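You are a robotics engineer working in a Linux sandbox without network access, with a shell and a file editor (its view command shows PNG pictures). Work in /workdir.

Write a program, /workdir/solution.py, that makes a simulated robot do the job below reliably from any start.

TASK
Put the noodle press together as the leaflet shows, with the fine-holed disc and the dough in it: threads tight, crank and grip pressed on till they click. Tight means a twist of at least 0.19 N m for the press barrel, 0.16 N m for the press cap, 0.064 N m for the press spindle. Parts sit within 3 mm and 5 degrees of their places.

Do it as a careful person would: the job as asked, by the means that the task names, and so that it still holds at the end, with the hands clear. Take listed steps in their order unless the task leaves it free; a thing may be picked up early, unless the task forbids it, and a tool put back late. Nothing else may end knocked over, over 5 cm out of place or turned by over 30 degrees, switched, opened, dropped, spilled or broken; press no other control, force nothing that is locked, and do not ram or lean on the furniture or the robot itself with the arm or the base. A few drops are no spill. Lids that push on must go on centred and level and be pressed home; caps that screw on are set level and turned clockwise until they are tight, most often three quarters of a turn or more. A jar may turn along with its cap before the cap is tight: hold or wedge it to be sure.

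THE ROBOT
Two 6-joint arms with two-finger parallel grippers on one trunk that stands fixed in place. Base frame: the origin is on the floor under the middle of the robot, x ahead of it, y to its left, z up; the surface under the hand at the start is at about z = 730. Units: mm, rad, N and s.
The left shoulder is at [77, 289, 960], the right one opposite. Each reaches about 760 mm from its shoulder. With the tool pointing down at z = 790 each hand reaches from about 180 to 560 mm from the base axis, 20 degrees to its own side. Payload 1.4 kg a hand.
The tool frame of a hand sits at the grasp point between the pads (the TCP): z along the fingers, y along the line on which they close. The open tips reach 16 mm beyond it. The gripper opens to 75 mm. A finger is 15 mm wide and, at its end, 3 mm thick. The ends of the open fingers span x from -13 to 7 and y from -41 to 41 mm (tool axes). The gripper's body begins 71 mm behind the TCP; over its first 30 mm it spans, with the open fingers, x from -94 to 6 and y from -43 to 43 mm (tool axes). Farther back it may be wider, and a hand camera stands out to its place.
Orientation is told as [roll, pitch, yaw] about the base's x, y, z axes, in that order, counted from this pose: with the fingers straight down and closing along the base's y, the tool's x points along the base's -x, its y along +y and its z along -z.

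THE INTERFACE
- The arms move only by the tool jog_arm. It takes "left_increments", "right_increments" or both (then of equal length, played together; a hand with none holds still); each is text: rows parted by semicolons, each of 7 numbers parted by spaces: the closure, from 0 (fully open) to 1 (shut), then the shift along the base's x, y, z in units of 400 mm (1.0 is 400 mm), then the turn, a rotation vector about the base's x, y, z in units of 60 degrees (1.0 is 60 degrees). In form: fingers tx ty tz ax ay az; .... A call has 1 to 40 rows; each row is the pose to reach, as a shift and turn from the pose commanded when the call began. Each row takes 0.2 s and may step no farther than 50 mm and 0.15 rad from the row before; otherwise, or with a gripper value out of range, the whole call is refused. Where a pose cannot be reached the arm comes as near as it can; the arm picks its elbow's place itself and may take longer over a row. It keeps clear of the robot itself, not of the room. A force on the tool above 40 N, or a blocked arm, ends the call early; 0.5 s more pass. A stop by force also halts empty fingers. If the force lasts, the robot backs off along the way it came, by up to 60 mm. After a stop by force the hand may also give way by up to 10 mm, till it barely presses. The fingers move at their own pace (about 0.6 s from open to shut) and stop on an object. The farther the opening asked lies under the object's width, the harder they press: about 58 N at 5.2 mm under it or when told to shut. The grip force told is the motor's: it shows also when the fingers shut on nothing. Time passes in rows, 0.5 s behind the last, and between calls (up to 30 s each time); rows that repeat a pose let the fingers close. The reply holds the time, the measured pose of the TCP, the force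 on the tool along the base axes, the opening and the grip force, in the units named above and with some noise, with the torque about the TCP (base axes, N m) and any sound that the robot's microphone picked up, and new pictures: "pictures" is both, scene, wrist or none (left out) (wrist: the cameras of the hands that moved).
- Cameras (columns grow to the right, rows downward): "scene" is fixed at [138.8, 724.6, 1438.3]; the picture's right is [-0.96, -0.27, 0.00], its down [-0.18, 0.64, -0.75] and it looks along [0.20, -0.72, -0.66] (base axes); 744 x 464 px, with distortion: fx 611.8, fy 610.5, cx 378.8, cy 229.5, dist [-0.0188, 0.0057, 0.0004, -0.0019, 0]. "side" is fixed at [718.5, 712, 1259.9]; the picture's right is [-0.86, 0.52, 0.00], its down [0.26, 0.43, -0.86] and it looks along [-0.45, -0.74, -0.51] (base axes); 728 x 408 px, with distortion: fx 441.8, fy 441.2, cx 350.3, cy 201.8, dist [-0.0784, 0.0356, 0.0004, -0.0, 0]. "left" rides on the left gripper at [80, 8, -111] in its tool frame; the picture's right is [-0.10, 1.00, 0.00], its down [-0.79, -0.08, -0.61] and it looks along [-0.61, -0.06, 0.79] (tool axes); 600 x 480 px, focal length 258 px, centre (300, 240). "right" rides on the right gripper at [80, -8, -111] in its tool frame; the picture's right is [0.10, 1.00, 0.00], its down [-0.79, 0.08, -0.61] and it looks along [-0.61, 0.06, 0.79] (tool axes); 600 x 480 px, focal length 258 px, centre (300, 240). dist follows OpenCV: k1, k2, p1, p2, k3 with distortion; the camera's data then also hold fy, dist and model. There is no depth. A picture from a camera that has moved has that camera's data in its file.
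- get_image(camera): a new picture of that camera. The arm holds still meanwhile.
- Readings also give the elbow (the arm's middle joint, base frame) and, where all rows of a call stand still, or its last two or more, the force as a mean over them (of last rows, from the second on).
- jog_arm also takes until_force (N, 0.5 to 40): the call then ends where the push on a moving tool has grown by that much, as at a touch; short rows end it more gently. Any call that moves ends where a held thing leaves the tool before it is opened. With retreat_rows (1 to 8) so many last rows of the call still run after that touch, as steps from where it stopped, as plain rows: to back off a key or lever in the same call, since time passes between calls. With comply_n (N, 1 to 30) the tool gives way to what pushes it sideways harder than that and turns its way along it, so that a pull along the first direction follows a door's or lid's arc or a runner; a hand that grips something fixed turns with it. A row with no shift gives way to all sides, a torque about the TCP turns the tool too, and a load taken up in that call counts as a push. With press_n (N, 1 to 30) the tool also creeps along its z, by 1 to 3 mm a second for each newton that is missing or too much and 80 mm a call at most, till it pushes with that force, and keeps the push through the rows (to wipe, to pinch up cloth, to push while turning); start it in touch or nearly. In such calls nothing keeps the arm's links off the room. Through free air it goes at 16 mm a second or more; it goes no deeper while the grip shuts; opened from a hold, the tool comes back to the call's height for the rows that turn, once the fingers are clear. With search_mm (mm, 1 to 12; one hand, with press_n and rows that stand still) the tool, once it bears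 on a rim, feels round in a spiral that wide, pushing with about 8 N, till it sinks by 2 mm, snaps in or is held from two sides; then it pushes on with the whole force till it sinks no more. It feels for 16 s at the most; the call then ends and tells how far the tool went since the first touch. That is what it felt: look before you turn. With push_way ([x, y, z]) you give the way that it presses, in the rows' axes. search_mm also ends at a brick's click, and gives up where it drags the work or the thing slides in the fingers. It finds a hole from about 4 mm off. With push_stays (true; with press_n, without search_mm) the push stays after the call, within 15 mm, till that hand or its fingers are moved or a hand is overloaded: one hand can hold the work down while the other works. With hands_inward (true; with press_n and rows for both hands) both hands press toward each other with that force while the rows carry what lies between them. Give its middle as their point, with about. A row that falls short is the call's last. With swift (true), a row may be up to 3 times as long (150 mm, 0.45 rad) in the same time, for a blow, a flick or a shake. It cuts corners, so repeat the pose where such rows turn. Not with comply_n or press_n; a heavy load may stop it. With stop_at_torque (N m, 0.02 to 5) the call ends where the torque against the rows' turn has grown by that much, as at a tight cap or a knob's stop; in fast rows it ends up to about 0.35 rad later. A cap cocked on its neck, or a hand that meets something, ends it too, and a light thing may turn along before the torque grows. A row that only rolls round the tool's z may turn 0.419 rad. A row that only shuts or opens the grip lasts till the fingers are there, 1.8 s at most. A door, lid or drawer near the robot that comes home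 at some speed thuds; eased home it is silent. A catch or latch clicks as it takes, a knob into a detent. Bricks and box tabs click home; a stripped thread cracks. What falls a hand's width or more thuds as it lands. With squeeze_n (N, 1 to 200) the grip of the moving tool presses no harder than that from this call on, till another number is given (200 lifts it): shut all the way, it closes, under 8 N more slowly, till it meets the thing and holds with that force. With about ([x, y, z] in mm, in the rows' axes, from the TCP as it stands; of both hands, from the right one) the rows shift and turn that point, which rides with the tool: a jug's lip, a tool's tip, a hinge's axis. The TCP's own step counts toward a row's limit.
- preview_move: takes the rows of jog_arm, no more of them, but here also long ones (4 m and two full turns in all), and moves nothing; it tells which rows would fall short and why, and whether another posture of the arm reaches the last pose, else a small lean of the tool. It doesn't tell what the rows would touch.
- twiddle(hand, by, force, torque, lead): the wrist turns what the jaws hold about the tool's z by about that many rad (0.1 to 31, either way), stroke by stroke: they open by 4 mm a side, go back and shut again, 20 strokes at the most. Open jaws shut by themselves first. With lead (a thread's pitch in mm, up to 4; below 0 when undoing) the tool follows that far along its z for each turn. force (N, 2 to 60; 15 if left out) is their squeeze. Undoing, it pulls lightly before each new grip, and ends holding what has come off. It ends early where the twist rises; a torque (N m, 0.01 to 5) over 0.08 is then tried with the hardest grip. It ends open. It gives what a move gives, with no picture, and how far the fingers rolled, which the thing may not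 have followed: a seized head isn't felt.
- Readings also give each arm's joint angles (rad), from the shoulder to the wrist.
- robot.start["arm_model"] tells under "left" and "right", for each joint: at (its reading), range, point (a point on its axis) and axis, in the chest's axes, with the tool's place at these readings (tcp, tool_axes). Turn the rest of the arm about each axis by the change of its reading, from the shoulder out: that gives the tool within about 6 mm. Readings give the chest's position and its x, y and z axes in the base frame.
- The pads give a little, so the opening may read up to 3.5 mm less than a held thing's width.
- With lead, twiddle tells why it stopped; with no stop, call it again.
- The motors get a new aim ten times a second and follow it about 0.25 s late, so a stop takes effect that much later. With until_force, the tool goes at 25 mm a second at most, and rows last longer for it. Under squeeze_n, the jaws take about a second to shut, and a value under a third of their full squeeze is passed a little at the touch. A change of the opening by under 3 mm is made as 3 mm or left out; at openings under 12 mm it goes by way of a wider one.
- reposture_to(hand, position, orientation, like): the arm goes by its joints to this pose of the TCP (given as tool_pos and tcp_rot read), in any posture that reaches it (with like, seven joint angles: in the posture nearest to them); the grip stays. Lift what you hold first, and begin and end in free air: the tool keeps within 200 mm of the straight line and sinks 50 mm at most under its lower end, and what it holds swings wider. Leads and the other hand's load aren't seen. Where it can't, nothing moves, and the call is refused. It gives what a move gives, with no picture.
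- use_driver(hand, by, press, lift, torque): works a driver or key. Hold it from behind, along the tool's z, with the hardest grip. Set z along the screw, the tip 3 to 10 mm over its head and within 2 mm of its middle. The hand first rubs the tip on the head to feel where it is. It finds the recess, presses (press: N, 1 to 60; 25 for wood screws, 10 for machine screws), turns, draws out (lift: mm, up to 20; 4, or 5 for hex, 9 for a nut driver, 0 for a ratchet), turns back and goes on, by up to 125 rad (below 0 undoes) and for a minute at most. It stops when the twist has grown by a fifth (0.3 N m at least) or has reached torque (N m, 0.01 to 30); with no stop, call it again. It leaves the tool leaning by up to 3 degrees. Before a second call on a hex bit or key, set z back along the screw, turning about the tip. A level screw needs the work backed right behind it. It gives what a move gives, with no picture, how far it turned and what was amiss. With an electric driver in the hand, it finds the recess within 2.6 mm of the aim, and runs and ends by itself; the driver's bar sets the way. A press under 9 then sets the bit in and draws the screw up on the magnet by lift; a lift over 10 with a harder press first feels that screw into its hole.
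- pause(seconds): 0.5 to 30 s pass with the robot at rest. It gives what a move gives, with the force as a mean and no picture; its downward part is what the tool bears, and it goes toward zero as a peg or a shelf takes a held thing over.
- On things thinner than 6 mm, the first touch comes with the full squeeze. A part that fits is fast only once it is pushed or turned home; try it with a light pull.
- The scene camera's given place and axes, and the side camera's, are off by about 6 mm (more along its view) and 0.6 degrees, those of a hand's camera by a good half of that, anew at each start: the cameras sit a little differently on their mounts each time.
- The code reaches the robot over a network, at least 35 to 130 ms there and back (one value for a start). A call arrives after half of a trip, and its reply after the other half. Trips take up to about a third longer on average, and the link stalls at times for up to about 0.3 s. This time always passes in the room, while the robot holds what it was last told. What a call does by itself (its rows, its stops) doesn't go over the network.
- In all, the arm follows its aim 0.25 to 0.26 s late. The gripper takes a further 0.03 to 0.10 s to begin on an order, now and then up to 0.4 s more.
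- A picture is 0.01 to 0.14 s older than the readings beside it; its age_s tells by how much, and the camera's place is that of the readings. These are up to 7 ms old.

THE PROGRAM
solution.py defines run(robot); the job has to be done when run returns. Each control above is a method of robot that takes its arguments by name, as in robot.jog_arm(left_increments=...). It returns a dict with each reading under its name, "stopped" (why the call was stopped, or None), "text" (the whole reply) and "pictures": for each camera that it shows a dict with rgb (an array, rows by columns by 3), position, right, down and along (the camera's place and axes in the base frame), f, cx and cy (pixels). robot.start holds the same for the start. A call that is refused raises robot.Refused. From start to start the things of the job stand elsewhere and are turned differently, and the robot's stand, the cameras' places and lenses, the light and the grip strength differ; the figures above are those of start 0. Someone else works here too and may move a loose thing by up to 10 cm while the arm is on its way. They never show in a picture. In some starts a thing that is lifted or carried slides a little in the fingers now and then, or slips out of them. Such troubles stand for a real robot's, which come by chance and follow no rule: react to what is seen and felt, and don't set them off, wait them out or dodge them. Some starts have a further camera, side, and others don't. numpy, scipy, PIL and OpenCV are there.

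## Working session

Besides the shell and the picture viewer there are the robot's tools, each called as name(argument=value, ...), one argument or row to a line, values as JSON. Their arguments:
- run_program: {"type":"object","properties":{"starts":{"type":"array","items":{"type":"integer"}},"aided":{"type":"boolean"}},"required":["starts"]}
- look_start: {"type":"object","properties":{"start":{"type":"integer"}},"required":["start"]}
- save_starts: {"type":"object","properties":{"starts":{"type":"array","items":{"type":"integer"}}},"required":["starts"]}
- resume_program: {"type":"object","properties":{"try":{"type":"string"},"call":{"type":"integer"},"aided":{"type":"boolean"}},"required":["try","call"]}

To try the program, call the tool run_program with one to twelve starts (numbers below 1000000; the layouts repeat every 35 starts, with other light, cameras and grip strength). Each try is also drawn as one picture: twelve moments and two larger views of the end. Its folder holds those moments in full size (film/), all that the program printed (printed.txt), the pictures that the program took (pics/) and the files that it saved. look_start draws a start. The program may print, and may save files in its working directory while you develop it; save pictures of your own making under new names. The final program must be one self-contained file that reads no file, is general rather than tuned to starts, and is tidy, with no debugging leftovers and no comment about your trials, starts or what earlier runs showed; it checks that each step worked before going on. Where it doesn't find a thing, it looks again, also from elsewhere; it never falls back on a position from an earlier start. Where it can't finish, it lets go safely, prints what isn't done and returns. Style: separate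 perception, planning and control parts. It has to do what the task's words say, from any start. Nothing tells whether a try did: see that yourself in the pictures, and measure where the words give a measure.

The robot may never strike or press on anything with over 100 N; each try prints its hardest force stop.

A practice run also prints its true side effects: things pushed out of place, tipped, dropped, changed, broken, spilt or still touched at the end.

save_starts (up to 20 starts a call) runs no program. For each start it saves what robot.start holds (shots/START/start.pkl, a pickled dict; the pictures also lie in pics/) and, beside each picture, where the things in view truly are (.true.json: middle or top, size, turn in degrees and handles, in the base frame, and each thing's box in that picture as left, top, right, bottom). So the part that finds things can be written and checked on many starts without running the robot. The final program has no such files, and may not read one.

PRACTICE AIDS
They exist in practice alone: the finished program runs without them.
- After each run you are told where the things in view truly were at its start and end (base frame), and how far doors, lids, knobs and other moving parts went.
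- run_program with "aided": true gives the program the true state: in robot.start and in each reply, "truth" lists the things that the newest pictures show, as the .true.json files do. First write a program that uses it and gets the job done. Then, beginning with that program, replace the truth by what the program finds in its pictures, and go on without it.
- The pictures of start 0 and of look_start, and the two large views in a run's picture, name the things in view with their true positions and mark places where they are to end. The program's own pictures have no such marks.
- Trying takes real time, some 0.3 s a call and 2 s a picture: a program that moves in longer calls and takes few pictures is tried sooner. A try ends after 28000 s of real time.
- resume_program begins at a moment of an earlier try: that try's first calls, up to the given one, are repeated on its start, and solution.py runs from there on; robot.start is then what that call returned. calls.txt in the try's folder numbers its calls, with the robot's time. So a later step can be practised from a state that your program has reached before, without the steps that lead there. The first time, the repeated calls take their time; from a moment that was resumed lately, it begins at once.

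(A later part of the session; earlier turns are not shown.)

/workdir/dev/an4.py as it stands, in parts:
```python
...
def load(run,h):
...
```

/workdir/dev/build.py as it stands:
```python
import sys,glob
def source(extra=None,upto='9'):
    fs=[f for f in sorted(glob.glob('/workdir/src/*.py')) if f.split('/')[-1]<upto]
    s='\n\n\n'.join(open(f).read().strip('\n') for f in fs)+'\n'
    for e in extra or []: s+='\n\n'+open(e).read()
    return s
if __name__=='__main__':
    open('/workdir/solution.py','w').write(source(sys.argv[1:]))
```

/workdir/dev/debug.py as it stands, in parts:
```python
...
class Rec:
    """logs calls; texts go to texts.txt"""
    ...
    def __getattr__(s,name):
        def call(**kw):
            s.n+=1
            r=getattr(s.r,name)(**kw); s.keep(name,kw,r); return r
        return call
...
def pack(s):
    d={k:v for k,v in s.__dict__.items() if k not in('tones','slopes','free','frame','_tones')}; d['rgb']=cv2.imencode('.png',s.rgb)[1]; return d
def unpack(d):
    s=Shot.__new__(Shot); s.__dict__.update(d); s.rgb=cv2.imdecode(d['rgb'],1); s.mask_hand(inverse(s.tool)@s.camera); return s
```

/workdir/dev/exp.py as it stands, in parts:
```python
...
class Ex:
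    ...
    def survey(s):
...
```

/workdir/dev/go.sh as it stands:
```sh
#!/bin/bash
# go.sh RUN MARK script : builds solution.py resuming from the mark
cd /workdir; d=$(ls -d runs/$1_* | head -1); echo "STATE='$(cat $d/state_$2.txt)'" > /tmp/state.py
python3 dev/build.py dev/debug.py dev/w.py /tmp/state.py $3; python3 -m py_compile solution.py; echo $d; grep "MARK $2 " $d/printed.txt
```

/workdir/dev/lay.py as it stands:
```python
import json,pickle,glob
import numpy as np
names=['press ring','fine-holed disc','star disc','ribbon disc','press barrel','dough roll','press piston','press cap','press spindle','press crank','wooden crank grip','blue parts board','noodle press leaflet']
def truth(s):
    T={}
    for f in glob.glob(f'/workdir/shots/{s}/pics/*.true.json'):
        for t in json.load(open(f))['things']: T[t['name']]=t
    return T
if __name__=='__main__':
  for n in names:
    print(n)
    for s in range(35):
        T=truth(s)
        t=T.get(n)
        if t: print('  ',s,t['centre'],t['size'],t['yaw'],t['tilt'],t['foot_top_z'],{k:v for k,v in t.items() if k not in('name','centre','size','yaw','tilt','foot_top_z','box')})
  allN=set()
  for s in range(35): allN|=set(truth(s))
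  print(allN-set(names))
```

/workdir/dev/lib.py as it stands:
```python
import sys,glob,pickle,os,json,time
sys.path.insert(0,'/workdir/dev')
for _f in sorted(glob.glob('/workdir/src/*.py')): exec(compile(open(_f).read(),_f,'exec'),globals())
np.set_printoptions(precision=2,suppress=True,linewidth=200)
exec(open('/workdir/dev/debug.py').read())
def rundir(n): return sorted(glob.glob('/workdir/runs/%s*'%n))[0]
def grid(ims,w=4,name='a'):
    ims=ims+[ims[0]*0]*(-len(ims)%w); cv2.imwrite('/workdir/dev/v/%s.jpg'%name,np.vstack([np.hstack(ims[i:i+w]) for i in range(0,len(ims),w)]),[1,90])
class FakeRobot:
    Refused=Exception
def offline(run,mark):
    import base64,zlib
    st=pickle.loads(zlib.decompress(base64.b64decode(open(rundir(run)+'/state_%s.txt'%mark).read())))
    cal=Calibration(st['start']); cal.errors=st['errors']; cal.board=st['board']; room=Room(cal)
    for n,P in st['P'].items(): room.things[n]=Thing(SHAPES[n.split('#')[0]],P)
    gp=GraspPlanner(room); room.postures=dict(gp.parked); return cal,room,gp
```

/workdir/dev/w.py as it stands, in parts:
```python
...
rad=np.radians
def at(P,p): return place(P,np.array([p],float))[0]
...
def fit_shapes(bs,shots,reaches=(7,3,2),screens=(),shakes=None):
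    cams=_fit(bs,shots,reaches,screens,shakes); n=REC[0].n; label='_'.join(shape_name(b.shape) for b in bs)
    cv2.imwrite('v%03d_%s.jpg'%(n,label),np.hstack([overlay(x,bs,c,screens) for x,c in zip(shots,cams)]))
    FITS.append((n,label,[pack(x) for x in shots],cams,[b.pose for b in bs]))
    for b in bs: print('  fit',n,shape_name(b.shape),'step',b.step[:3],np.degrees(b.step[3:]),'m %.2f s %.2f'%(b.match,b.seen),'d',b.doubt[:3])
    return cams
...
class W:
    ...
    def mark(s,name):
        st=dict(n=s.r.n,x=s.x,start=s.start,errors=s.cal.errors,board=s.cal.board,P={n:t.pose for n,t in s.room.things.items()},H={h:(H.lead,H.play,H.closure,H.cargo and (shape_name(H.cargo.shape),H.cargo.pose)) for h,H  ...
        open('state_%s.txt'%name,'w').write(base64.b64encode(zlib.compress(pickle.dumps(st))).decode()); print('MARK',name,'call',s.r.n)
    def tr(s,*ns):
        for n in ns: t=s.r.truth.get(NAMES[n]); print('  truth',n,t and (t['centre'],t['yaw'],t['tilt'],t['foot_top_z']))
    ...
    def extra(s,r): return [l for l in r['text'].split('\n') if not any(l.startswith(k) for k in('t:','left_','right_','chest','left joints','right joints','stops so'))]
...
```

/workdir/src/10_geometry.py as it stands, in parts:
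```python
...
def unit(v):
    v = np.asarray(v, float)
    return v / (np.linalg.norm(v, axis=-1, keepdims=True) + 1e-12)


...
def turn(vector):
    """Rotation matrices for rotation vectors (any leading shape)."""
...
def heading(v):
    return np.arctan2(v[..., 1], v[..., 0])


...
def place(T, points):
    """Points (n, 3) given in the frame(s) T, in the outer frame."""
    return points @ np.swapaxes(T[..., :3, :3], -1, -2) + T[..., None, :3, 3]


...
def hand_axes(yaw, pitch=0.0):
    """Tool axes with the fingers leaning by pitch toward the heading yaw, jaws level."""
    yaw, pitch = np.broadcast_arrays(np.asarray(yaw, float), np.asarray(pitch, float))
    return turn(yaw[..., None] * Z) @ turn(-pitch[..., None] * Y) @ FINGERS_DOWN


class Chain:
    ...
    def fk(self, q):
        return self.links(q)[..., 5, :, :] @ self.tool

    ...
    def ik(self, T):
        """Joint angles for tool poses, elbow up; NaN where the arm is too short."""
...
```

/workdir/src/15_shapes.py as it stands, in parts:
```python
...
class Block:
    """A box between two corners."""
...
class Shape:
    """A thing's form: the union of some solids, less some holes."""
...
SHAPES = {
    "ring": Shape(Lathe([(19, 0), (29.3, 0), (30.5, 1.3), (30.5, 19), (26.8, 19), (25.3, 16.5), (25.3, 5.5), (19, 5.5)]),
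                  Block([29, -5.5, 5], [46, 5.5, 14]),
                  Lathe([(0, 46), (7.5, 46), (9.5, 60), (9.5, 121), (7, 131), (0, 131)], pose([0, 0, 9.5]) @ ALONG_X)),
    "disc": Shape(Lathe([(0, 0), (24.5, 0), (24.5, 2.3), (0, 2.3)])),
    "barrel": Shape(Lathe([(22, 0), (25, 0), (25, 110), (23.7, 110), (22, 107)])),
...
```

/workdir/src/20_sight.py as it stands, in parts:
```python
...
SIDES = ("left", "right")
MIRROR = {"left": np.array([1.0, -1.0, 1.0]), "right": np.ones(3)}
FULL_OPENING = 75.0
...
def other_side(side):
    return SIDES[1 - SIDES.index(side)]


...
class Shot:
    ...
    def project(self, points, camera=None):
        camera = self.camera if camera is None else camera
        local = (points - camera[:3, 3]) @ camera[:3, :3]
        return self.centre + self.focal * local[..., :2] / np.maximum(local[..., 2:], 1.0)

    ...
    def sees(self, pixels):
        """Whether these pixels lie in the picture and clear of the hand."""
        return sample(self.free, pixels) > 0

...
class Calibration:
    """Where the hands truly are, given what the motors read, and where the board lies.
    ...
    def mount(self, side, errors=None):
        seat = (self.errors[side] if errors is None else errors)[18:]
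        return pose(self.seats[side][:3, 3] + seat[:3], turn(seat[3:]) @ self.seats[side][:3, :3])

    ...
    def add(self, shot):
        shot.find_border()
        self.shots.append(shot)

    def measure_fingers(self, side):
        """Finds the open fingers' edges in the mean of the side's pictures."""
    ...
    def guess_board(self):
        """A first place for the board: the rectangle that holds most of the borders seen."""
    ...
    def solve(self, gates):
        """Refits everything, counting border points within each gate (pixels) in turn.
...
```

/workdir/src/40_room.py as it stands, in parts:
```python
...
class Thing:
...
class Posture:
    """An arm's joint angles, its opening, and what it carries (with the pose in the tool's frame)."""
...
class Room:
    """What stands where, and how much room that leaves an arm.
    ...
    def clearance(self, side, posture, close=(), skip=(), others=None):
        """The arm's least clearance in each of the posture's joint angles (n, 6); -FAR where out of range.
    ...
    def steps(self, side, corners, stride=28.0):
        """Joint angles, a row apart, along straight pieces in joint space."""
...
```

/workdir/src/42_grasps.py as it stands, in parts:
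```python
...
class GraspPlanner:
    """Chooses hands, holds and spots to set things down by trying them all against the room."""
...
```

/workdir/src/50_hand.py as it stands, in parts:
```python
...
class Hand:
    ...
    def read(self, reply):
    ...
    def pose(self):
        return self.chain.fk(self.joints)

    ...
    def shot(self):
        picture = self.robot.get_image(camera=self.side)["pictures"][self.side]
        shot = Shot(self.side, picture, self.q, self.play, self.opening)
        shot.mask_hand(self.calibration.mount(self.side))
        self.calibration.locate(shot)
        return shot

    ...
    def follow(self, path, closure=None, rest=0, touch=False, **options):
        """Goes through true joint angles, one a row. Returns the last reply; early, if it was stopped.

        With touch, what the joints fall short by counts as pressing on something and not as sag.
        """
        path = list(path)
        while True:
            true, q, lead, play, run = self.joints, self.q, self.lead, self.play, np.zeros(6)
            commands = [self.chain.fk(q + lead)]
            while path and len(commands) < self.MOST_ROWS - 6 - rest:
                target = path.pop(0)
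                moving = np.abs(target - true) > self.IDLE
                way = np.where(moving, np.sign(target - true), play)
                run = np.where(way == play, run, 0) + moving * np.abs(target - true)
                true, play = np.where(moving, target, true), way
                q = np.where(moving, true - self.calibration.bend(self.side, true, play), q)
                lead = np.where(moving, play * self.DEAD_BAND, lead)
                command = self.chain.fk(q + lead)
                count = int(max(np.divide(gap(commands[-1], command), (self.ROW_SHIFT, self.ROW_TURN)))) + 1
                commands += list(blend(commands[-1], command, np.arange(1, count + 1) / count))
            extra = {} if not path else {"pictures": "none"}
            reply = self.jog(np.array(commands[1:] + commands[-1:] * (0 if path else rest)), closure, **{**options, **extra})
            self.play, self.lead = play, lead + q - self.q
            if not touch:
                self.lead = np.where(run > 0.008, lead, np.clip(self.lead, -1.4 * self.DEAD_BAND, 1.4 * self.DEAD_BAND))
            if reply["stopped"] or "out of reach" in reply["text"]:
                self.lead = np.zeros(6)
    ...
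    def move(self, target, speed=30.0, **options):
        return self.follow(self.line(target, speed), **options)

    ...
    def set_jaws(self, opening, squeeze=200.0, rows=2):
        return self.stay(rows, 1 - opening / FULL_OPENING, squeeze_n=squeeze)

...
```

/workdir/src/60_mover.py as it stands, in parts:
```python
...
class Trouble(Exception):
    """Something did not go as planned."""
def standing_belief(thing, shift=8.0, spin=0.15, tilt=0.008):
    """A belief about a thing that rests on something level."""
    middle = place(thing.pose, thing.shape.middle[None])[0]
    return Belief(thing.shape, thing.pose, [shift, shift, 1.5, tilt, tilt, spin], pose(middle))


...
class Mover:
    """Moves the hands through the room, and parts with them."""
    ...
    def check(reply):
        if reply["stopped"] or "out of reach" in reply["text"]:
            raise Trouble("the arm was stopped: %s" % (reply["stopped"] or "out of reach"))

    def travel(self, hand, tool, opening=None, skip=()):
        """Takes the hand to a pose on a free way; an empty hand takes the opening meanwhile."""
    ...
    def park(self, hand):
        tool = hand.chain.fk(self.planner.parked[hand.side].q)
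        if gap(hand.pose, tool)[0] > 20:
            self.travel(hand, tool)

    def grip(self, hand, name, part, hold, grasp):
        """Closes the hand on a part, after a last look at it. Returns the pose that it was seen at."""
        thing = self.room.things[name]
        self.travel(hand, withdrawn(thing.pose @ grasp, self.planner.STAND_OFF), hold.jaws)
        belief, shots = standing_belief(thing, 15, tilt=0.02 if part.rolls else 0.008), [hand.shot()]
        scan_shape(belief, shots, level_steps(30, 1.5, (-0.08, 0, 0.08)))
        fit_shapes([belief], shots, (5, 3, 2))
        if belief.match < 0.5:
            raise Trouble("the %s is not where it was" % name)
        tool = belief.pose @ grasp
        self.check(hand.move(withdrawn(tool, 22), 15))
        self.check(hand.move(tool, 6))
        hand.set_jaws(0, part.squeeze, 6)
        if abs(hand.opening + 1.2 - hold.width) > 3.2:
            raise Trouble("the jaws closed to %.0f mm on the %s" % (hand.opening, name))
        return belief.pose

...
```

View /workdir/runs/014_start0/film.png

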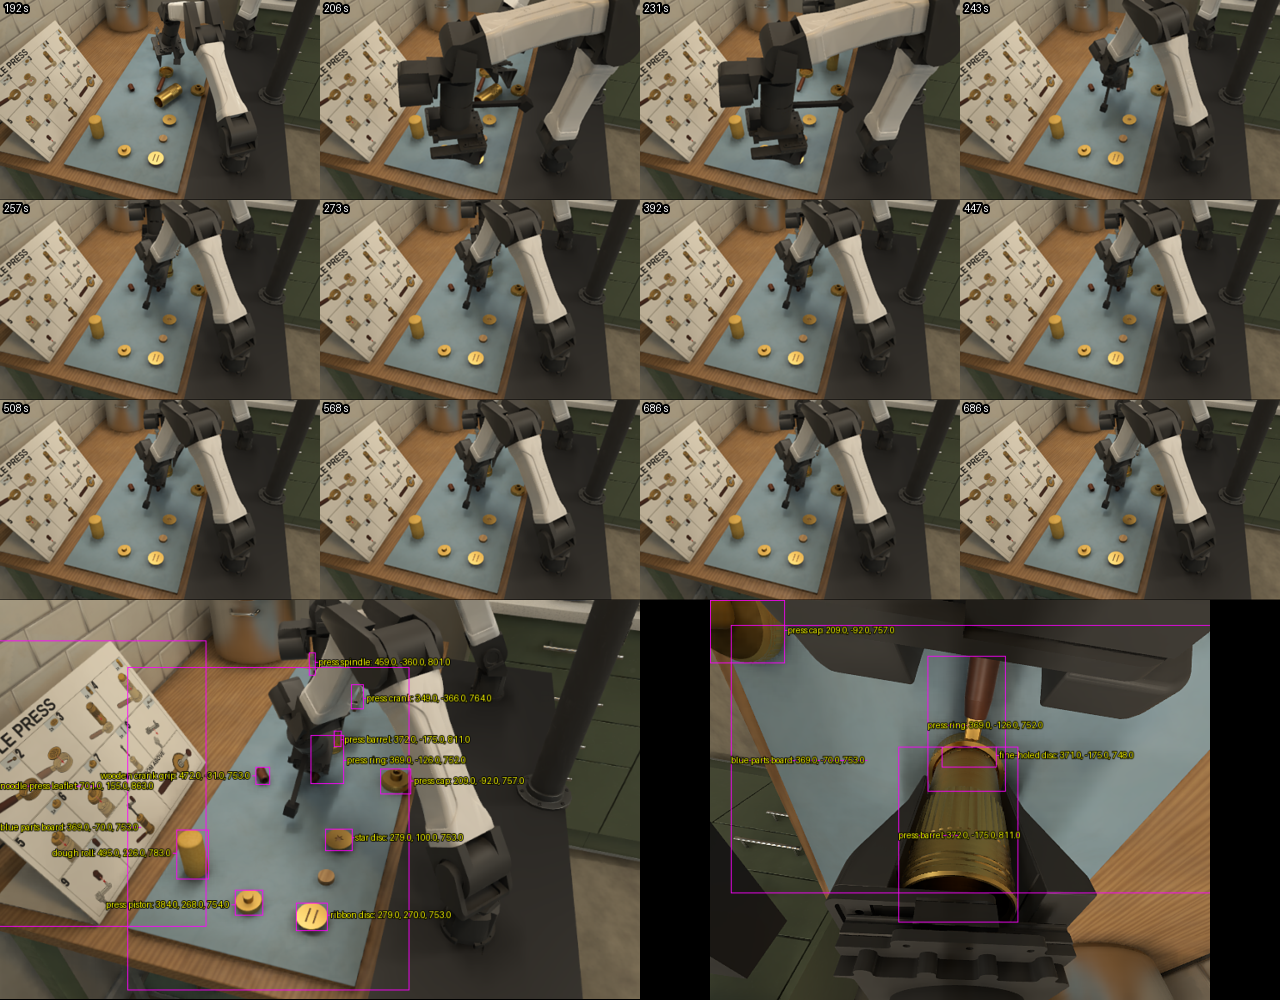

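```bash
cd /workdir
python3 - <<'E'
p='/workdir/src/50_hand.py'; s=open(p).read()
s=s.replace('''        path = list(path)
''','''        path = list(path)
        limits = np.array([self.ROW_SHIFT, self.ROW_TURN]) * (3 if options.get("swift") else 1)
''')
s=s.replace("(self.ROW_SHIFT, self.ROW_TURN)))) + 1","limits))) + 1")
open(p,'w').write(s)
p='/workdir/dev/debug.py'; s=open(p).read()
s=s.replace("            r=getattr(s.r,name)(**kw); s.keep","            t0=time.time(); r=getattr(s.r,name)(**kw); s.f.write('wall %.1f\\n'%(time.time()-t0)); s.keep")
open(p,'w').write(s)
E
cat > dev/x8.py <<'E'
def script(w):
    L,R,m=w.L,w.R,w.m
    T0=R.pose; C=T0[:3,3].copy(); t0=time.time()
    def tool(yaw,dz=0): return pose(C+dz*Z,hand_axes(yaw))
    def yaw_now(): return heading(-R.pose[:3,0])
    def arc(a,b,step,drop=0,**k):
        n=int(abs(b-a)/step)+1; path=R.chain.ik(np.array([tool(a+(b-a)*i/n,-drop*i/n) for i in range(1,n+1)]))
        return R.follow([R.joints]+list(path),swift=True,**k)
    def rep(tag):
        r=R.reply; print(w.r.n,tag,'t %.0f wall %.0f'%(r['t'],time.time()-t0),'off',R.pose[:3,3]-C,'j6 %.2f'%R.q[5],'F',R.force,'T',R.torque,'w',R.opening,r['right_gripper_force'],'LF',np.array(r['left_ft_force']),r['stopped'],w.extra(r))
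    def look():
        s=R.shot(); b=standing_belief(Thing(SHAPES['barrel'],B[0]),2); fit_shapes([b],[s],(5,3,2)); B[0]=b.pose; print('   top',at(b.pose,[0,0,110])); w.tr('barrel'); return at(b.pose,[0,0,95])
    B=[pose((R.pose@R.cargo.pose)[:3,3])]; R.cargo=None
    hi,lo=rad(100),rad(-70)
    R.set_jaws(0,10,2); rep('light')
    arc(yaw_now(),lo,.14,1,rest=2,touch=True); rep('turned'); look()
    for k in range(7):
        arc(lo,hi,.28,closure=1-66/75,squeeze_n=200); rep('back'); C[:2]=look()[:2]; C[2]=at(B[0],[0,0,95])[2]
        R.move(tool(hi)); R.set_jaws(0,8,1); rep('shut')
        arc(hi,lo,.14 if k%2 else .25,1.5,rest=2,touch=True); rep('turned')
        if k==2: w.mark('barrel3')
    look()
    for F in(5,12,18,27,40,200):
        arc(yaw_now(),rad(0),.28,closure=1-66/75,squeeze_n=200); R.set_jaws(0,F,1); rep('shut %d'%F); arc(0,-.5,.07,rest=2,touch=True); rep('turned'); R.shot(); w.tr('barrel','ring')
E
dev/go.sh 014 barrelin dev/x8.py
```

```text
runs/014_start0
MARK barrelin call 148
```

resume_program(
  try="014_start0",
  call=148,
  aided=true,
)

```text
start 0: the program ran to its end; ended at 385 s after 63 calls; force stops 0; side effects: pr ring is still touched; pr barrel is still touched; picture: runs/015_start0/film.png
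truly, at the start (base frame, mm): fine-holed disc middle [279.0, 185.0, 753.0], turned -90.0 degrees; dough roll middle [495.0, 226.0, 783.0], turned -161.0 degrees; press piston middle [384.0, 268.0, 754.0], turned 86.0 degrees; press barrel middle [290.0, 0.0, 767.0], turned 54.0 degrees; press cap middle [209.0, -92.0, 757.0], turned 25.0 degrees; press spindle middle [459.0, -360.0, 801.0], turned -90.0 degrees; press crank middle [349.0, -365.0, 764.0], turned -90.0 degrees; wooden crank grip middle [472.0, -31.0, 753.0], turned 129.0 degrees; star disc middle [279.0, 100.0, 753.0], turned -90.0 degrees; blue parts board middle [369.0, -70.0, 753.0], turned -90.0 degrees; press ring middle [409.0, -40.0, 751.0], turned -90.0 degrees; ribbon disc middle [279.0, 270.0, 753.0], turned -90.0 degrees; noodle press leaflet middle [701.0, 155.0, 863.0], turned -88.0 degrees
truly, at the end (base frame, mm): fine-holed disc middle [357.0, -180.0, 747.0], turned -96.0 degrees; dough roll middle [495.0, 226.0, 783.0], turned -161.0 degrees; press piston middle [384.0, 268.0, 754.0], turned 86.0 degrees; press barrel middle [356.0, -180.0, 804.0], turned -16.0 degrees; press cap middle [209.0, -92.0, 757.0], turned 25.0 degrees; press spindle middle [459.0, -360.0, 801.0], turned -90.0 degrees; press crank middle [349.0, -365.0, 764.0], turned -90.0 degrees; wooden crank grip middle [472.0, -31.0, 753.0], turned 129.0 degrees; blue parts board middle [369.0, -70.0, 753.0], turned -90.0 degrees; press ring middle [360.0, -130.0, 752.0], turned -94.0 degrees; star disc middle [279.0, 100.0, 753.0], turned -90.0 degrees; ribbon disc middle [279.0, 270.0, 753.0], turned -90.0 degrees; noodle press leaflet middle [701.0, 155.0, 863.0], turned -88.0 degrees; grey parts board middle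 [549.0, -200.0, 396.0], turned -90.0 degrees
1.71]
  truth barrel ([364.0, -180.0, 804.0], -12.0, 0, [749.0, 859.0])
189 shut 5 t 352 wall 223 off [-3.33 -1.48  1.87] j6 0.35 F [-1.2 -1.  -0.4] T [ 0.05 -0.02  0.03] w 49.2 6.5 LF [-0.4  1.3  0.5] None []
190 turned t 354 wall 230 off [-0.82  0.14  1.26] j6 0.79 F [ 1.4  1.8 -0.1] T [-0.02  0.07  0.27] w 49.6 6.6 LF [0.7 0.2 0.3] None []
  truth barrel ([364.0, -180.0, 804.0], -12.0, 0, [749.0, 859.0])
  truth ring ([364.0, -130.0, 752.0], -90.0, 0, [742.0, 762.0])
193 shut 12 t 358 wall 241 off [-0.39 -0.2  -0.33] j6 0.35 F [-2.6 -1.1  0.4] T [ 0.05 -0.03 -0.03] w 49.2 14.7 LF [-0.5  0.7  1.1] None []
194 turned t 361 wall 252 off [ 2.81 -1.08 -0.35] j6 0.78 F [1.7 1.  0.1] T [0.06 0.02 0.29] w 49.4 10.1 LF [1.  0.1 0. ] None []
  truth barrel ([364.0, -180.0, 804.0], -12.0, 0, [749.0, 859.0])
  truth ring ([364.0, -129.0, 752.0], -90.0, 0, [742.0, 761.0])
197 shut 18 t 364 wall 262 off [-0.32  0.08 -0.24] j6 0.35 F [-2.6 -1.8 -0.4] T [ 0.01 -0.05 -0.06] w 49.2 17.2 LF [-1.2  0.6  0.5] None []
198 turned t 367 wall 270 off [ 1.73 -0.41  0.11] j6 0.76 F [ 2.   1.4 -0.3] T [-0.06  0.    0.45] w 49.2 17.1 LF [-0.1  1.6  0.6] None []
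  truth barrel ([364.0, -179.0, 804.0], -12.0, 0, [749.0, 859.0])
  truth ring ([364.0, -129.0, 751.0], -90.0, 0, [742.0, 761.0])
201 shut 27 t 370 wall 279 off [0.77 0.16 0.23] j6 0.35 F [-0.5 -0.7 -1. ] T [-0.03 -0.05 -0.07] w 49.2 24.1 LF [0.  1.2 1.7] None []
202 turned t 373 wall 287 off [ 1.37 -0.82  0.47] j6 0.75 F [ 2.7  0.7 -0.2] T [-0.06  0.07  0.58] w 48.8 22.7 LF [0.2 0.3 0.5] None []
  truth barrel ([363.0, -180.0, 804.0], -13.0, 0, [749.0, 859.0])
  truth ring ([364.0, -130.0, 752.0], -91.0, 0, [742.0, 761.0])
205 shut 40 t 376 wall 298 off [-0.09 -0.05  0.32] j6 0.35 F [-2.9 -1.2 -1. ] T [ 0.05  0.02 -0.03] w 49.2 35.0 LF [-1.3  1.4  1.4] None []
206 turned t 379 wall 308 off [ 0.36 -0.69  0.36] j6 0.74 F [ 2.3  1.6 -0.5] T [-0.23  0.06  0.65] w 48.8 34.9 LF [-0.9  1.9  0.7] None []
  truth barrel ([363.0, -180.0, 804.0], -13.0, 0, [749.0, 859.0])
  truth ring ([364.0, -130.0, 752.0], -91.0, 0, [742.0, 761.0])
209 shut 200 t 382 wall 318 off [-0.32 -0.17 -0.24] j6 0.35 F [-1.8 -1.1  1.2] T [ 0.   -0.06  0.04] w 49.0 57.9 LF [-1.4  1.9  0.9] None []
210 turned t 385 wall 329 off [-3.43 -2.41  0.16] j6 0.75 F [2.6 0.  0.7] T [ 0.16 -0.01  0.46] w 48.8 57.9 LF [-0.6  1.8  1.2] None []
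  truth barrel ([356.0, -180.0, 804.0], -16.0, 0, [749.0, 859.0])
  truth ring ([360.0, -130.0, 752.0], -94.0, 0, [742.0, 761.0])
```

```bash
cd /workdir; grep -v '  fit' runs/015_start0/printed.txt | cut -c1-220 | head -48
```

```text
149 light t 268 wall 2 off [ 0.02 -0.21  0.  ] j6 0.13 F [-0.4 -1.8  1.7] T [0.32 0.05 0.  ] w 49.6 13.3 LF [-1.2  2.2  2.2] None []
150 turned t 271 wall 11 off [-0.26 -1.75 -0.32] j6 1.50 F [ 4.2  0.3 -1.2] T [0.03 0.03 0.1 ] w 49.6 13.1 LF [-1.2  1.6  1.9] None []
   top [ 352.01 -175.89  868.47]
  truth barrel ([364.0, -175.0, 811.0], 83.0, 0, [756.0, 866.0])
152 back t 274 wall 19 off [0.2  1.48 6.3 ] j6 -1.21 F [4.  1.9 0.1] T [-0.06  0.03 -0.06] w 65.6 0.0 LF [-0.7  1.6  2.9] None []
   top [ 352.6  -177.58  868.27]
  truth barrel ([364.0, -175.0, 811.0], 83.0, 0, [756.0, 866.0])
155 shut t 278 wall 28 off [-0.65 -2.07 -3.4 ] j6 -1.19 F [-0.7  0.2  2.1] T [0.02 0.02 0.01] w 49.6 6.0 LF [-1.2  2.4  1.8] None []
156 turned t 281 wall 37 off [-0.66  1.35 -3.16] j6 1.51 F [ 3.5  0.9 -0.4] T [-0.01  0.07  0.08] w 49.2 5.8 LF [-1.2  2.   2.8] None []
157 back t 284 wall 45 off [ 0.5  -1.07  0.88] j6 -1.20 F [1.  0.2 0.4] T [ 0.05 -0.01 -0.07] w 66.0 0.1 LF [-1.3  3.   3.3] None []
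   top [ 352.27 -178.46  867.08]
  truth barrel ([364.0, -175.0, 809.0], -81.0, 0, [754.0, 864.0])
160 shut t 288 wall 54 off [-0.17  0.11  0.66] j6 -1.21 F [2.9 1.8 0.5] T [-0.09  0.12 -0.01] w 49.8 7.1 LF [-1.7  2.   2.3] None []
161 turned t 294 wall 68 off [ 0.03  1.23 -0.97] j6 1.49 F [ 2.6  1.7 -0.3] T [-0.04  0.05  0.06] w 49.8 6.5 LF [-1.3  1.8  2.3] None []
162 back t 297 wall 76 off [-0.5   3.11  0.31] j6 -1.20 F [ 3.1  3.  -0.6] T [-0.08  0.06 -0.04] w 66.0 0.2 LF [-0.8  2.5  2.9] None []
   top [ 352.84 -179.63  865.31]
  truth barrel ([364.0, -175.0, 808.0], 110.0, 0, [753.0, 863.0])
165 shut t 300 wall 85 off [ 0.18 -2.8   0.28] j6 -1.21 F [ 1.1  1.7 -0.1] T [ 0.   -0.01 -0.05] w 49.2 6.1 LF [-1.2  2.4  2.3] None []
166 turned t 304 wall 97 off [-1.33  4.39 -1.42] j6 1.49 F [ 1.6  2.4 -0.1] T [-0.05 -0.05  0.08] w 49.0 5.0 LF [-1.3  1.1  1.9] None []
MARK barrel3 call 166
167 back t 307 wall 105 off [1.65 0.51 1.14] j6 -1.21 F [3.7 2.2 0.5] T [-0.06  0.05 -0.05] w 66.0 0.2 LF [0.3 3.5 2.9] None []
   top [ 352.88 -179.96  864.32]
  truth barrel ([364.0, -176.0, 806.0], -57.0, 0, [751.0, 861.0])
170 shut t 310 wall 112 off [-0.89 -0.36 -4.08] j6 -1.20 F [-0.2 -0.3  2.3] T [-0.02  0.1   0.04] w 49.8 9.9 LF [-1.1  1.6  2. ] None []
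171 turned t 315 wall 125 off [-1.63  1.63 -4.57] j6 1.47 F [ 2.7  2.7 -3.5] T [ 0.15 -0.14  0.06] w 49.8 10.2 LF [-0.5  0.2  1.5] None []
172 back t 318 wall 133 off [-0.53 -1.13  3.42] j6 -1.21 F [3.3 3.  0.6] T [-0.04  0.04 -0.03] w 66.0 0.2 LF [-0.5  1.1  1.7] None []
   top [ 352.16 -181.16  863.56]
  truth barrel ([364.0, -177.0, 805.0], 135.0, 0, [750.0, 860.0])
175 shut t 321 wall 140 off [-0.4  -1.23 -4.66] j6 -1.21 F [-1.3 -0.3  1.8] T [ 0.   -0.03  0.06] w 49.2 7.0 LF [-0.6  1.7  1.7] None []
176 turned t 325 wall 149 off [-0.79  0.87 -2.26] j6 1.46 F [ 2.7  0.9 -4.1] T [ 0.04 -0.06  0.19] w 49.2 7.5 LF [0.2 0.6 0.9] None []
177 back t 328 wall 156 off [0.41 0.15 4.08] j6 -1.21 F [ 3.   1.4 -0.1] T [-0.03  0.07  0.01] w 66.2 0.2 LF [-0.1  1.6  2.9] None []
   top [ 351.51 -182.01  862.48]
  truth barrel ([363.0, -177.0, 804.0], -10.0, 0, [749.0, 859.0])
180 shut t 331 wall 163 off [-0.4  -0.2  -2.26] j6 -1.22 F [-0.5 -0.6  2.7] T [ 0.06  0.13 -0.01] w 49.8 8.7 LF [-0.4  1.8  1.8] None []
181 turned t 337 wall 182 off [ 0.95 -1.45  0.98] j6 1.47 F [ 3.2  0.4 -0.5] T [-0.05  0.07  0.18] w 49.2 6.3 LF [-0.9  0.6  1.8] None []
182 back t 340 wall 191 off [0.71 0.68 2.57] j6 -1.22 F [3.6 2.2 0.6] T [-0.04  0.04 -0.03] w 66.0 0.1 LF [-0.1  1.8  2.1] None []
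   top [ 351.57 -182.04  862.04]
  truth barrel ([363.0, -178.0, 804.0], -12.0, 0, [749.0, 859.0])
185 shut t 344 wall 200 off [-0.   -0.74 -3.49] j6 -1.21 F [ 1.1 -0.8  2.1] T [-0.03  0.12  0.  ] w 50.0 6.4 LF [-2.   1.4  1.8] None []
186 turned t 347 wall 210 off [-2.53  6.21  1.69] j6 1.47 F [ 1.5  2.9 -1.1] T [-0.05  0.05  0.16] w 49.2 5.0 LF [-0.6 -0.2  0.4] None []
   top [ 351.57 -183.2   861.71]
  truth barrel ([364.0, -180.0, 804.0], -12.0, 0, [749.0, 859.0])
189 shut 5 t 352 wall 223 off [-3.33 -1.48  1.87] j6 0.35 F [-1.2 -1.  -0.4] T [ 0.05 -0.02  0.03] w 49.2 6.5 LF [-0.4  1.3  0.5] None []
190 turned t 354 wall 230 off [-0.82  0.14  1.26] j6 0.79 F [ 1.4  1.8 -0.1] T [-0.02  0.07  0.27] w 49.6 6.6 LF [0.7 0.2 0.3] None []
  truth barrel ([364.0, -180.0, 804.0], -12.0, 0, [749.0, 859.0])
  truth ring ([364.0, -130.0, 752.0], -90.0, 0, [742.0, 762.0])
193 shut 12 t 358 wall 241 off [-0.39 -0.2  -0.33] j6 0.35 F [-2.6 -1.1  0.4] T [ 0.05 -0.03 -0.03] w 49.2 14.7 LF [-0.5  0.7  1.1] None []
194 turned t 361 wall 252 off [ 2.81 -1.08 -0.35] j6 0.78 F [1.7 1.  0.1] T [0.06 0.02 0.29] w 49.4 10.1 LF [1.  0.1 0. ] None []
```

```bash
cd /workdir
df -h /workdir | tail -1; cat > dev/cov.py <<'E'
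from lib import *
from lay import truth,names
for n in names[:11]:
    C=np.array([truth(s)[n]['centre'] for s in range(35) if n in truth(s)]); print(n,len(C),C.min(0),C.max(0))
cal,room,gp=offline('011','disc'); room.things={}; cal.board=np.array([340.,-70,0])
s0=unpack(pickle.load(open(rundir('010')+'/survey.pkl','rb'))[0]); ch=cal.chains['right']; mount=cal.mount('right')
G=np.array([(x,y,765.) for x in range(170,760,25) for y in range(-550,551,25)]); G=G[np.hypot(G[:,0]-60,np.abs(G[:,1])-300)<800]
mir=np.array([np.argmin(np.linalg.norm(G-g*[1,-1,1],axis=1)) for g in G])
def vis(T):
    cam=T@mount; px=s0.project(G,cam); d=np.linalg.norm(G-cam[:3,3],axis=1)
    return s0.sees(px)*((G-cam[:3,3])@cam[:3,2]>50)*np.clip((750-d)/400,0,1),unit(G-cam[:3,3])
def T_of(v):
    p=np.array([v[0],-v[1],v[2]],float); return pose(p,hand_axes(heading(p-ch.base)-np.radians(v[3]),np.radians(v[4])))
def quality(V):
    W=[];D=[]
    for v in V:
        w,d=vis(T_of(v)); W+=[w,w[mir]]; D+=[d,d[mir]*[1,-1,1]]
    W=np.array(W);D=np.array(D); n=W.sum(0); m=(W[...,None]*D).sum(0); spread=n-np.sum(m*m,1)/(n+1e-9)
    return n,spread
def show(V):
    n,sp=quality(V); print(V)
    for x in range(170,760,50): print(x,' '.join('%3.1f/%1d'%(n[k],min(9,sp[k]*10)) for k in np.flatnonzero((G[:,0]==x)&(G[:,1]<=0)&(G[:,1]%50==0))[::-1]))
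old=[(300,130,960,10,0),(260,260,990,-50,10),(250,420,960,60,5),(380,380,940,10,20),(430,180,930,-20,15),(380,20,930,35,10),(260,30,940,-75,0),(300,200,960,-95,-10),(250,330,970,0,0)]
show(old)
rng=np.random.default_rng(1); C=[]
while len(C)<700:
    v=(int(rng.integers(22,48))*10,int(rng.integers(0,50))*10,int(rng.integers(92,100))*10,int(rng.integers(-10,11))*10,int(rng.integers(-3,6))*5)
    q=ch.ik(T_of(v))
    if ch.room(q)>.15 and room.clearance('right',Posture(q[None]))[0]>30: C.append(v)
def score(V):
    n,sp=quality(V); return np.sum(np.log(.3+np.minimum(n,4.5))+.7*np.log(.05+np.minimum(sp,.8)))
V=list(old)+[old[0]]
for it in range(2):
    for k in range(len(V)):
        c=[C[i] for i in rng.permutation(len(C))[:250]]+[V[k]]; V[k]=c[int(np.argmax([score(V[:k]+[v]+V[k+1:]) for v in c]))]
show(V); print(np.array([ch.ik(T_of(v)) for v in V]))
E
time python3 dev/cov.py
```

```text
/dev/vda        252G  2.2G   80G   3% /
press ring 34 [ 359. -140.  751.] [559.  60. 751.]
fine-holed disc 35 [229.  85. 753.] [429. 285. 753.]
star disc 35 [229.   0. 753.] [429. 200. 753.]
ribbon disc 35 [229. 170. 753.] [429. 370. 753.]
press barrel 35 [ 204. -500.  766.] [635. 114. 767.]
dough roll 35 [ 197. -171.  753.] [690. 278. 783.]
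press piston 35 [ 231. -105.  748.] [642. 313. 754.]
press cap 35 [ 209. -537.  754.] [648.  63. 757.]
press spindle 35 [ 409. -460.  801.] [ 609. -260.  801.]
press crank 35 [ 299. -465.  764.] [ 499. -265.  764.]
wooden crank grip 35 [ 223. -535.  747.] [593.  66. 753.]
[(300, 130, 960, 10, 0), (260, 260, 990, -50, 10), (250, 420, 960, 60, 5), (380, 380, 940, 10, 20), (430, 180, 930, -20, 15), (380, 20, 930, 35, 10), (260, 30, 940, -75, 0), (300, 200, 960, -95, -10), (250, 330, 970, 0, 0)]
170 6.9/9 6.1/9 7.0/9 5.5/9 4.5/9 4.0/5 2.0/1 3.0/1 2.9/1 2.9/1 2.0/0 0.9/0
220 5.7/9 6.4/9 6.6/9 5.7/9 5.7/9 3.6/7 3.5/5 3.0/1 3.0/1 2.0/0 2.0/0 1.9/0
270 10.5/9 8.3/9 7.4/9 7.3/9 4.7/9 4.6/7 3.5/5 3.4/4 2.2/1 2.1/0 2.0/0 1.8/0
320 10.6/9 9.9/9 10.8/9 8.6/9 7.3/9 5.9/9 5.5/9 6.1/9 2.8/4 3.5/2 3.2/1 2.9/0
370 10.4/9 10.4/9 8.8/9 9.4/9 9.1/9 7.7/9 7.2/9 6.0/9 4.6/5 2.5/1 3.1/1 1.9/0
420 11.8/9 10.7/9 9.3/9 7.7/9 8.4/9 8.9/9 5.5/9 6.1/9 5.4/5 2.4/1 2.1/0 2.7/0
470 9.3/9 10.2/9 8.6/9 8.0/9 8.6/9 8.8/9 7.3/9 5.3/6 5.0/3 1.9/0 1.8/0 1.7/0
520 7.7/9 7.2/9 5.5/9 5.4/9 6.7/9 6.2/9 5.9/7 5.6/5 4.5/2 2.8/1 1.7/0 0.7/0
570 7.0/9 6.5/9 4.9/9 4.9/9 3.8/6 5.3/5 5.2/4 5.0/3 2.5/1 2.5/1 1.7/0 1.5/0
620 3.2/5 3.9/6 3.5/8 1.9/5 3.0/2 4.1/2 3.6/1 3.1/1 2.2/1 1.0/0 1.5/0 1.3/0
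670 2.8/4 2.8/4 2.2/4 1.5/3 2.3/3 2.6/1 3.1/1 1.8/0 1.8/1 0.9/0 0.7/0 1.1/0
720 2.4/3 2.8/4 1.8/3 1.7/3 2.0/2 2.4/2 2.0/0 1.5/0 1.2/0 0.8/0 0.6/0 0.5/0
[(470, 450, 920, -100, -10), (450, 440, 930, -80, 25), (450, 170, 940, 90, 10), (400, 330, 920, 70, 25), (410, 470, 920, -100, 25), (470, 110, 970, 30, 25), (430, 250, 980, -80, 15), (230, 210, 970, 30, 10), (240, 430, 950, -80, -10), (420, 50, 940, -60, 20)]
170 5.7/9 4.8/9 4.1/9 3.7/9 4.5/9 4.2/9 3.5/9 4.4/9 3.5/9 3.4/8 2.4/4 2.2/3
220 5.6/9 5.4/9 4.7/9 3.8/9 4.3/9 5.2/9 4.5/9 5.0/9 5.9/9 5.6/9 4.3/9 3.2/7
270 4.5/9 5.2/9 5.1/9 3.2/7 4.7/9 5.4/9 7.2/9 7.2/9 6.0/9 5.7/9 4.4/9 4.1/9
320 5.8/9 5.8/9 5.7/9 5.5/9 5.6/9 6.4/9 6.4/9 7.3/9 7.0/9 5.7/9 4.4/9 3.5/8
370 6.4/9 6.3/9 6.1/9 6.1/9 6.0/9 6.4/9 7.4/9 6.2/9 6.0/9 4.0/9 4.8/9 2.6/5
420 5.5/9 4.7/9 3.6/9 6.0/9 5.9/9 6.7/9 7.4/9 6.1/9 5.1/9 5.9/9 4.6/9 3.3/7
470 7.3/9 6.6/9 7.1/9 6.8/9 6.7/9 7.6/9 8.5/9 6.3/9 5.8/9 5.6/9 5.1/9 3.2/6
520 6.7/9 6.6/9 7.4/9 7.3/9 5.7/9 7.6/9 6.6/9 5.8/9 5.6/9 5.2/9 5.7/9 3.5/6
570 5.1/9 6.8/9 6.3/9 6.6/9 6.6/9 6.2/9 5.2/9 4.6/9 4.5/9 5.3/9 4.6/7 3.2/5
620 6.0/9 6.4/9 5.8/9 5.3/9 5.4/9 5.2/9 4.4/9 4.3/9 5.3/9 5.1/9 5.4/9 3.2/3
670 5.4/9 5.4/9 4.8/9 4.8/9 4.8/9 4.6/9 4.4/9 4.5/9 4.4/9 4.7/9 5.0/8 3.2/3
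720 2.8/8 3.8/9 4.5/9 4.2/8 4.1/8 4.0/8 3.7/9 4.3/9 4.0/7 3.8/6 3.6/5 2.5/2
[[-0.18  0.64  1.25  1.25  1.75 -1.58]
 [-0.42  0.54  1.33  1.23  1.14 -1.46]
 [ 0.29  0.55  1.25  1.33  1.75  1.54]
 [-0.    0.22  1.81  0.99  1.99  1.28]
 [-0.53  0.53  1.38  1.35  1.15 -1.85]
 [ 0.47  0.5   1.24  1.02  1.8   0.52]
 [ 0.13  0.38  1.35  1.37  1.31 -1.39]
 [ 0.45 -0.3   2.1   1.19  1.65  0.48]
 [-0.33 -0.07  2.05  1.24  1.73 -1.1 ]
 [ 0.58  0.59  1.21  1.18  1.26 -1.05]]
real	0m11.916s
user	0m11.929s
sys	0m0.104s
```

```bash
cd /workdir && cat > src/44_views.py <<'E'
# =============================================================================
# Planning: where to look from
# =============================================================================

# Tool positions, and yaw (from the line to the arm's base) and pitch in degrees, that show the whole
# workplace from several sides. They are told for the right hand; the left one mirrors them.
SURVEY = ((230, -210, 970, -30, 10), (470, -110, 970, -30, 25), (450, -170, 940, -90, 10), (400, -330, 920, -70, 25),
          (420, -50, 940, 60, 20), (430, -250, 980, 80, 15), (450, -440, 930, 80, 25), (470, -450, 920, 100, -10),
          (410, -470, 920, 100, 25), (240, -430, 950, 80, -10))
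CLEAR_RAY = unit([-0.29, 0.0, 1.0])


def survey_poses(chain, side):
    views = np.array(SURVEY, float)
    positions = views[:, :3] * MIRROR[side]
    yaws = heading(positions - chain.base) + MIRROR[side][1] * np.radians(views[:, 3])
    return pose(positions, hand_axes(yaws, np.radians(views[:, 4])))


def viewpoint(room, parked, point, sides=SIDES, unlike=(), nearest=180.0):
    """The side and tool pose from which an open hand sees a point near and steeply; None if there is none.

    The view differs from the directions in unlike as far as it can.
    """
    yaws, pitches, ranges = (a.ravel() for a in np.meshgrid(
        np.radians(np.arange(0, 360, 15)), np.radians(np.arange(-20, 51, 10)), nearest + np.array([0, 40, 90, 160, 250])))
    axes = hand_axes(yaws, pitches)
    rays = axes @ CLEAR_RAY
    best, most = None, -np.inf
    for side in sides:
        tools = pose(point - ranges[:, None] * rays - axes @ room.calibration.mount(side)[:3, 3], axes)
        q = room.chains[side].ik(tools)
        clear = room.clearance(side, Posture(q), others=parked[other_side(side)])
        score = -ranges / 25 - 6 * rays[:, 2] + 10 * np.minimum(room.chains[side].room(q), 0.3) - 0.5 * np.abs(q[:, 5])
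        for ray in unlike:
            score += 10 * np.minimum(np.linalg.norm(rays - ray, axis=1), 0.8)
        score = np.where(clear >= room.WIDE, score, -np.inf)
        if score.max() > most:
            best, most = (side, tools[score.argmax()]), score.max()
    return best
E
python3 - <<'E'
p='/workdir/src/60_mover.py'; s=open(p).read()
s=s.replace('''    def grip(self''','''    def survey(self, calibration):
        """Takes pictures all over the workplace and calibrates the arms by them."""
        def glide(hand, q):
            self.check(hand.follow(self.room.steps(hand.side, [hand.joints, q], 36)))

        glide(self.hands["left"], self.planner.parked["left"].q)
        for side in SIDES[::-1]:
            hand = self.hands[side]
            for tool in survey_poses(hand.chain, side):
                glide(hand, hand.chain.ik(tool))
                calibration.add(hand.shot())
            glide(hand, self.planner.parked[side].q)
            calibration.measure_fingers(side)
        calibration.guess_board()
        return calibration.solve((60, 40, 25, 15, 8, 5, 3, 2, 2))

    def look_at(self, point, **wishes):
        """A near picture of a point, by a hand that is free."""
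        free = [side for side, hand in self.hands.items() if hand.cargo is None]
        view = viewpoint(self.room, self.planner.parked, point, free, **wishes)
        if view is None:
            raise Trouble("no hand can look at %s" % np.rint(point))
        self.park(self.hands[other_side(view[0])])
        self.travel(self.hands[view[0]], view[1], FULL_OPENING)
        return self.hands[view[0]].shot()

    def grip(self''')
open(p,'w').write(s)
E
cat > dev/collect2.py <<'E'
def run(robot):
    t0=time.time(); r=Rec(robot); cal=Calibration(robot.start); room=Room(cal); gp=GraspPlanner(room); m=Mover(r,cal,room,gp)
    start={k:v for k,v in robot.start.items() if k not in('pictures','text','truth')}; start['pictures']={h:{k:v for k,v in robot.start['pictures'][h].items() if k!='rgb'} for h in SIDES}
    agree=m.survey(cal); D=dict(start=start,errors=cal.errors,board=cal.board,shots=[pack(x) for x in cal.shots],truth=dict(r.truth),close={}); t1=time.time()
    try:
        T=r.truth; c=T['blue parts board']['centre']; B=pose([*cal.board[:2],0],turn(cal.board[2]*Z))@pose([-c[0],-c[1],0])
        C={n:place(B,np.array([t['centre']]))[0] for n,t in T.items() if 'board' not in n and 'leaflet' not in n and t['centre'][2]<850}
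        for n,p in C.items():
            room.things[n]=Thing(SHAPES['spindle'],pose(np.r_[p[:2],742])) if 'spindle' in n else Thing(Shape(Block([-40,-40,-10],[40,40,T[n]['foot_top_z'][1]-p[2]])),pose(p))
        for n in sorted(C,key=lambda n:-C[n][1]):
            try: D['close'][n]=pack(m.look_at(C[n]))
            except Trouble as e: print(n,e)
        D['truth2']=dict(r.truth)
    finally:
        pickle.dump(D,open('survey.pkl','wb')); print(agree,cal.board,c,'%.0f %.0f'%(t1-t0,time.time()-t0))
E
cat > dev/t7.py <<'E'
from lib import *
cal,room,gp=offline('011','disc'); room.things={}; cal.board=np.array([320.,30,0])
for side in SIDES:
    ch=cal.chains[side]; Q=[ch.ik(pose([310,-120*MIRROR[side][1],962],hand_axes(0)))]+list(ch.ik(survey_poses(ch,side)))+[gp.parked[side].q]
    for a,b in zip(Q,Q[1:]):
        p=room.steps(side,[a,b],36); print(len(p),'%.0f %.0f'%(room.clearance(side,Posture(p)).min(),ch.fk(p)[:,2,3].min()),end=' | ')
    print()
for p in([200,0,760],[690,0,780],[640,-530,760]):
    t=time.time(); s,T=viewpoint(room,gp.parked,np.array(p,float)); print(s,T[:3,3],T[:3,2],time.time()-t)
E
python3 dev/t7.py; python3 dev/build.py dev/debug.py dev/collect2.py
```

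```text
5 41 970 | 8 59 970 | 9 145 940 | 5 85 920 | 22 96 921 | 6 71 947 | 6 12 930 | 6 1 917 | 5 8 913 | 7 60 926 | 10 35 953 | 
5 41 970 | 8 59 970 | 9 135 940 | 5 51 920 | 22 47 921 | 6 63 947 | 6 9 930 | 6 -13 917 | 5 -1 913 | 7 60 926 | 10 35 953 | 
left [225.22 -31.72 816.47] [-0.12  0.12 -0.98] 0.05056166648864746
right [577.81 -18.71 883.23] [ 0.74  0.2  -0.64] 0.00841665267944336
right [ 471.63 -473.53  891.51] [ 0.74 -0.2  -0.64] 0.007894277572631836
```

```bash
cd /workdir && sed -i 's/(450, -440, 930, 80, 25), (470, -450, 920, 100, -10),/(430, -430, 935, 80, 25), (425, -440, 935, 95, -10),/; s/(410, -470, 920, 100, 25)/(380, -460, 930, 95, 25)/' src/44_views.py && python3 dev/t7.py | head -2; python3 dev/build.py dev/debug.py dev/collect2.py
```

```text
5 41 970 | 8 59 970 | 9 145 940 | 5 85 920 | 22 96 921 | 6 71 947 | 6 27 935 | 6 30 927 | 6 38 925 | 6 75 933 | 10 35 953 | 
5 41 970 | 8 59 970 | 9 135 940 | 5 51 920 | 22 47 921 | 6 63 947 | 6 20 935 | 6 18 927 | 6 27 925 | 6 75 933 | 10 35 953 | 
```

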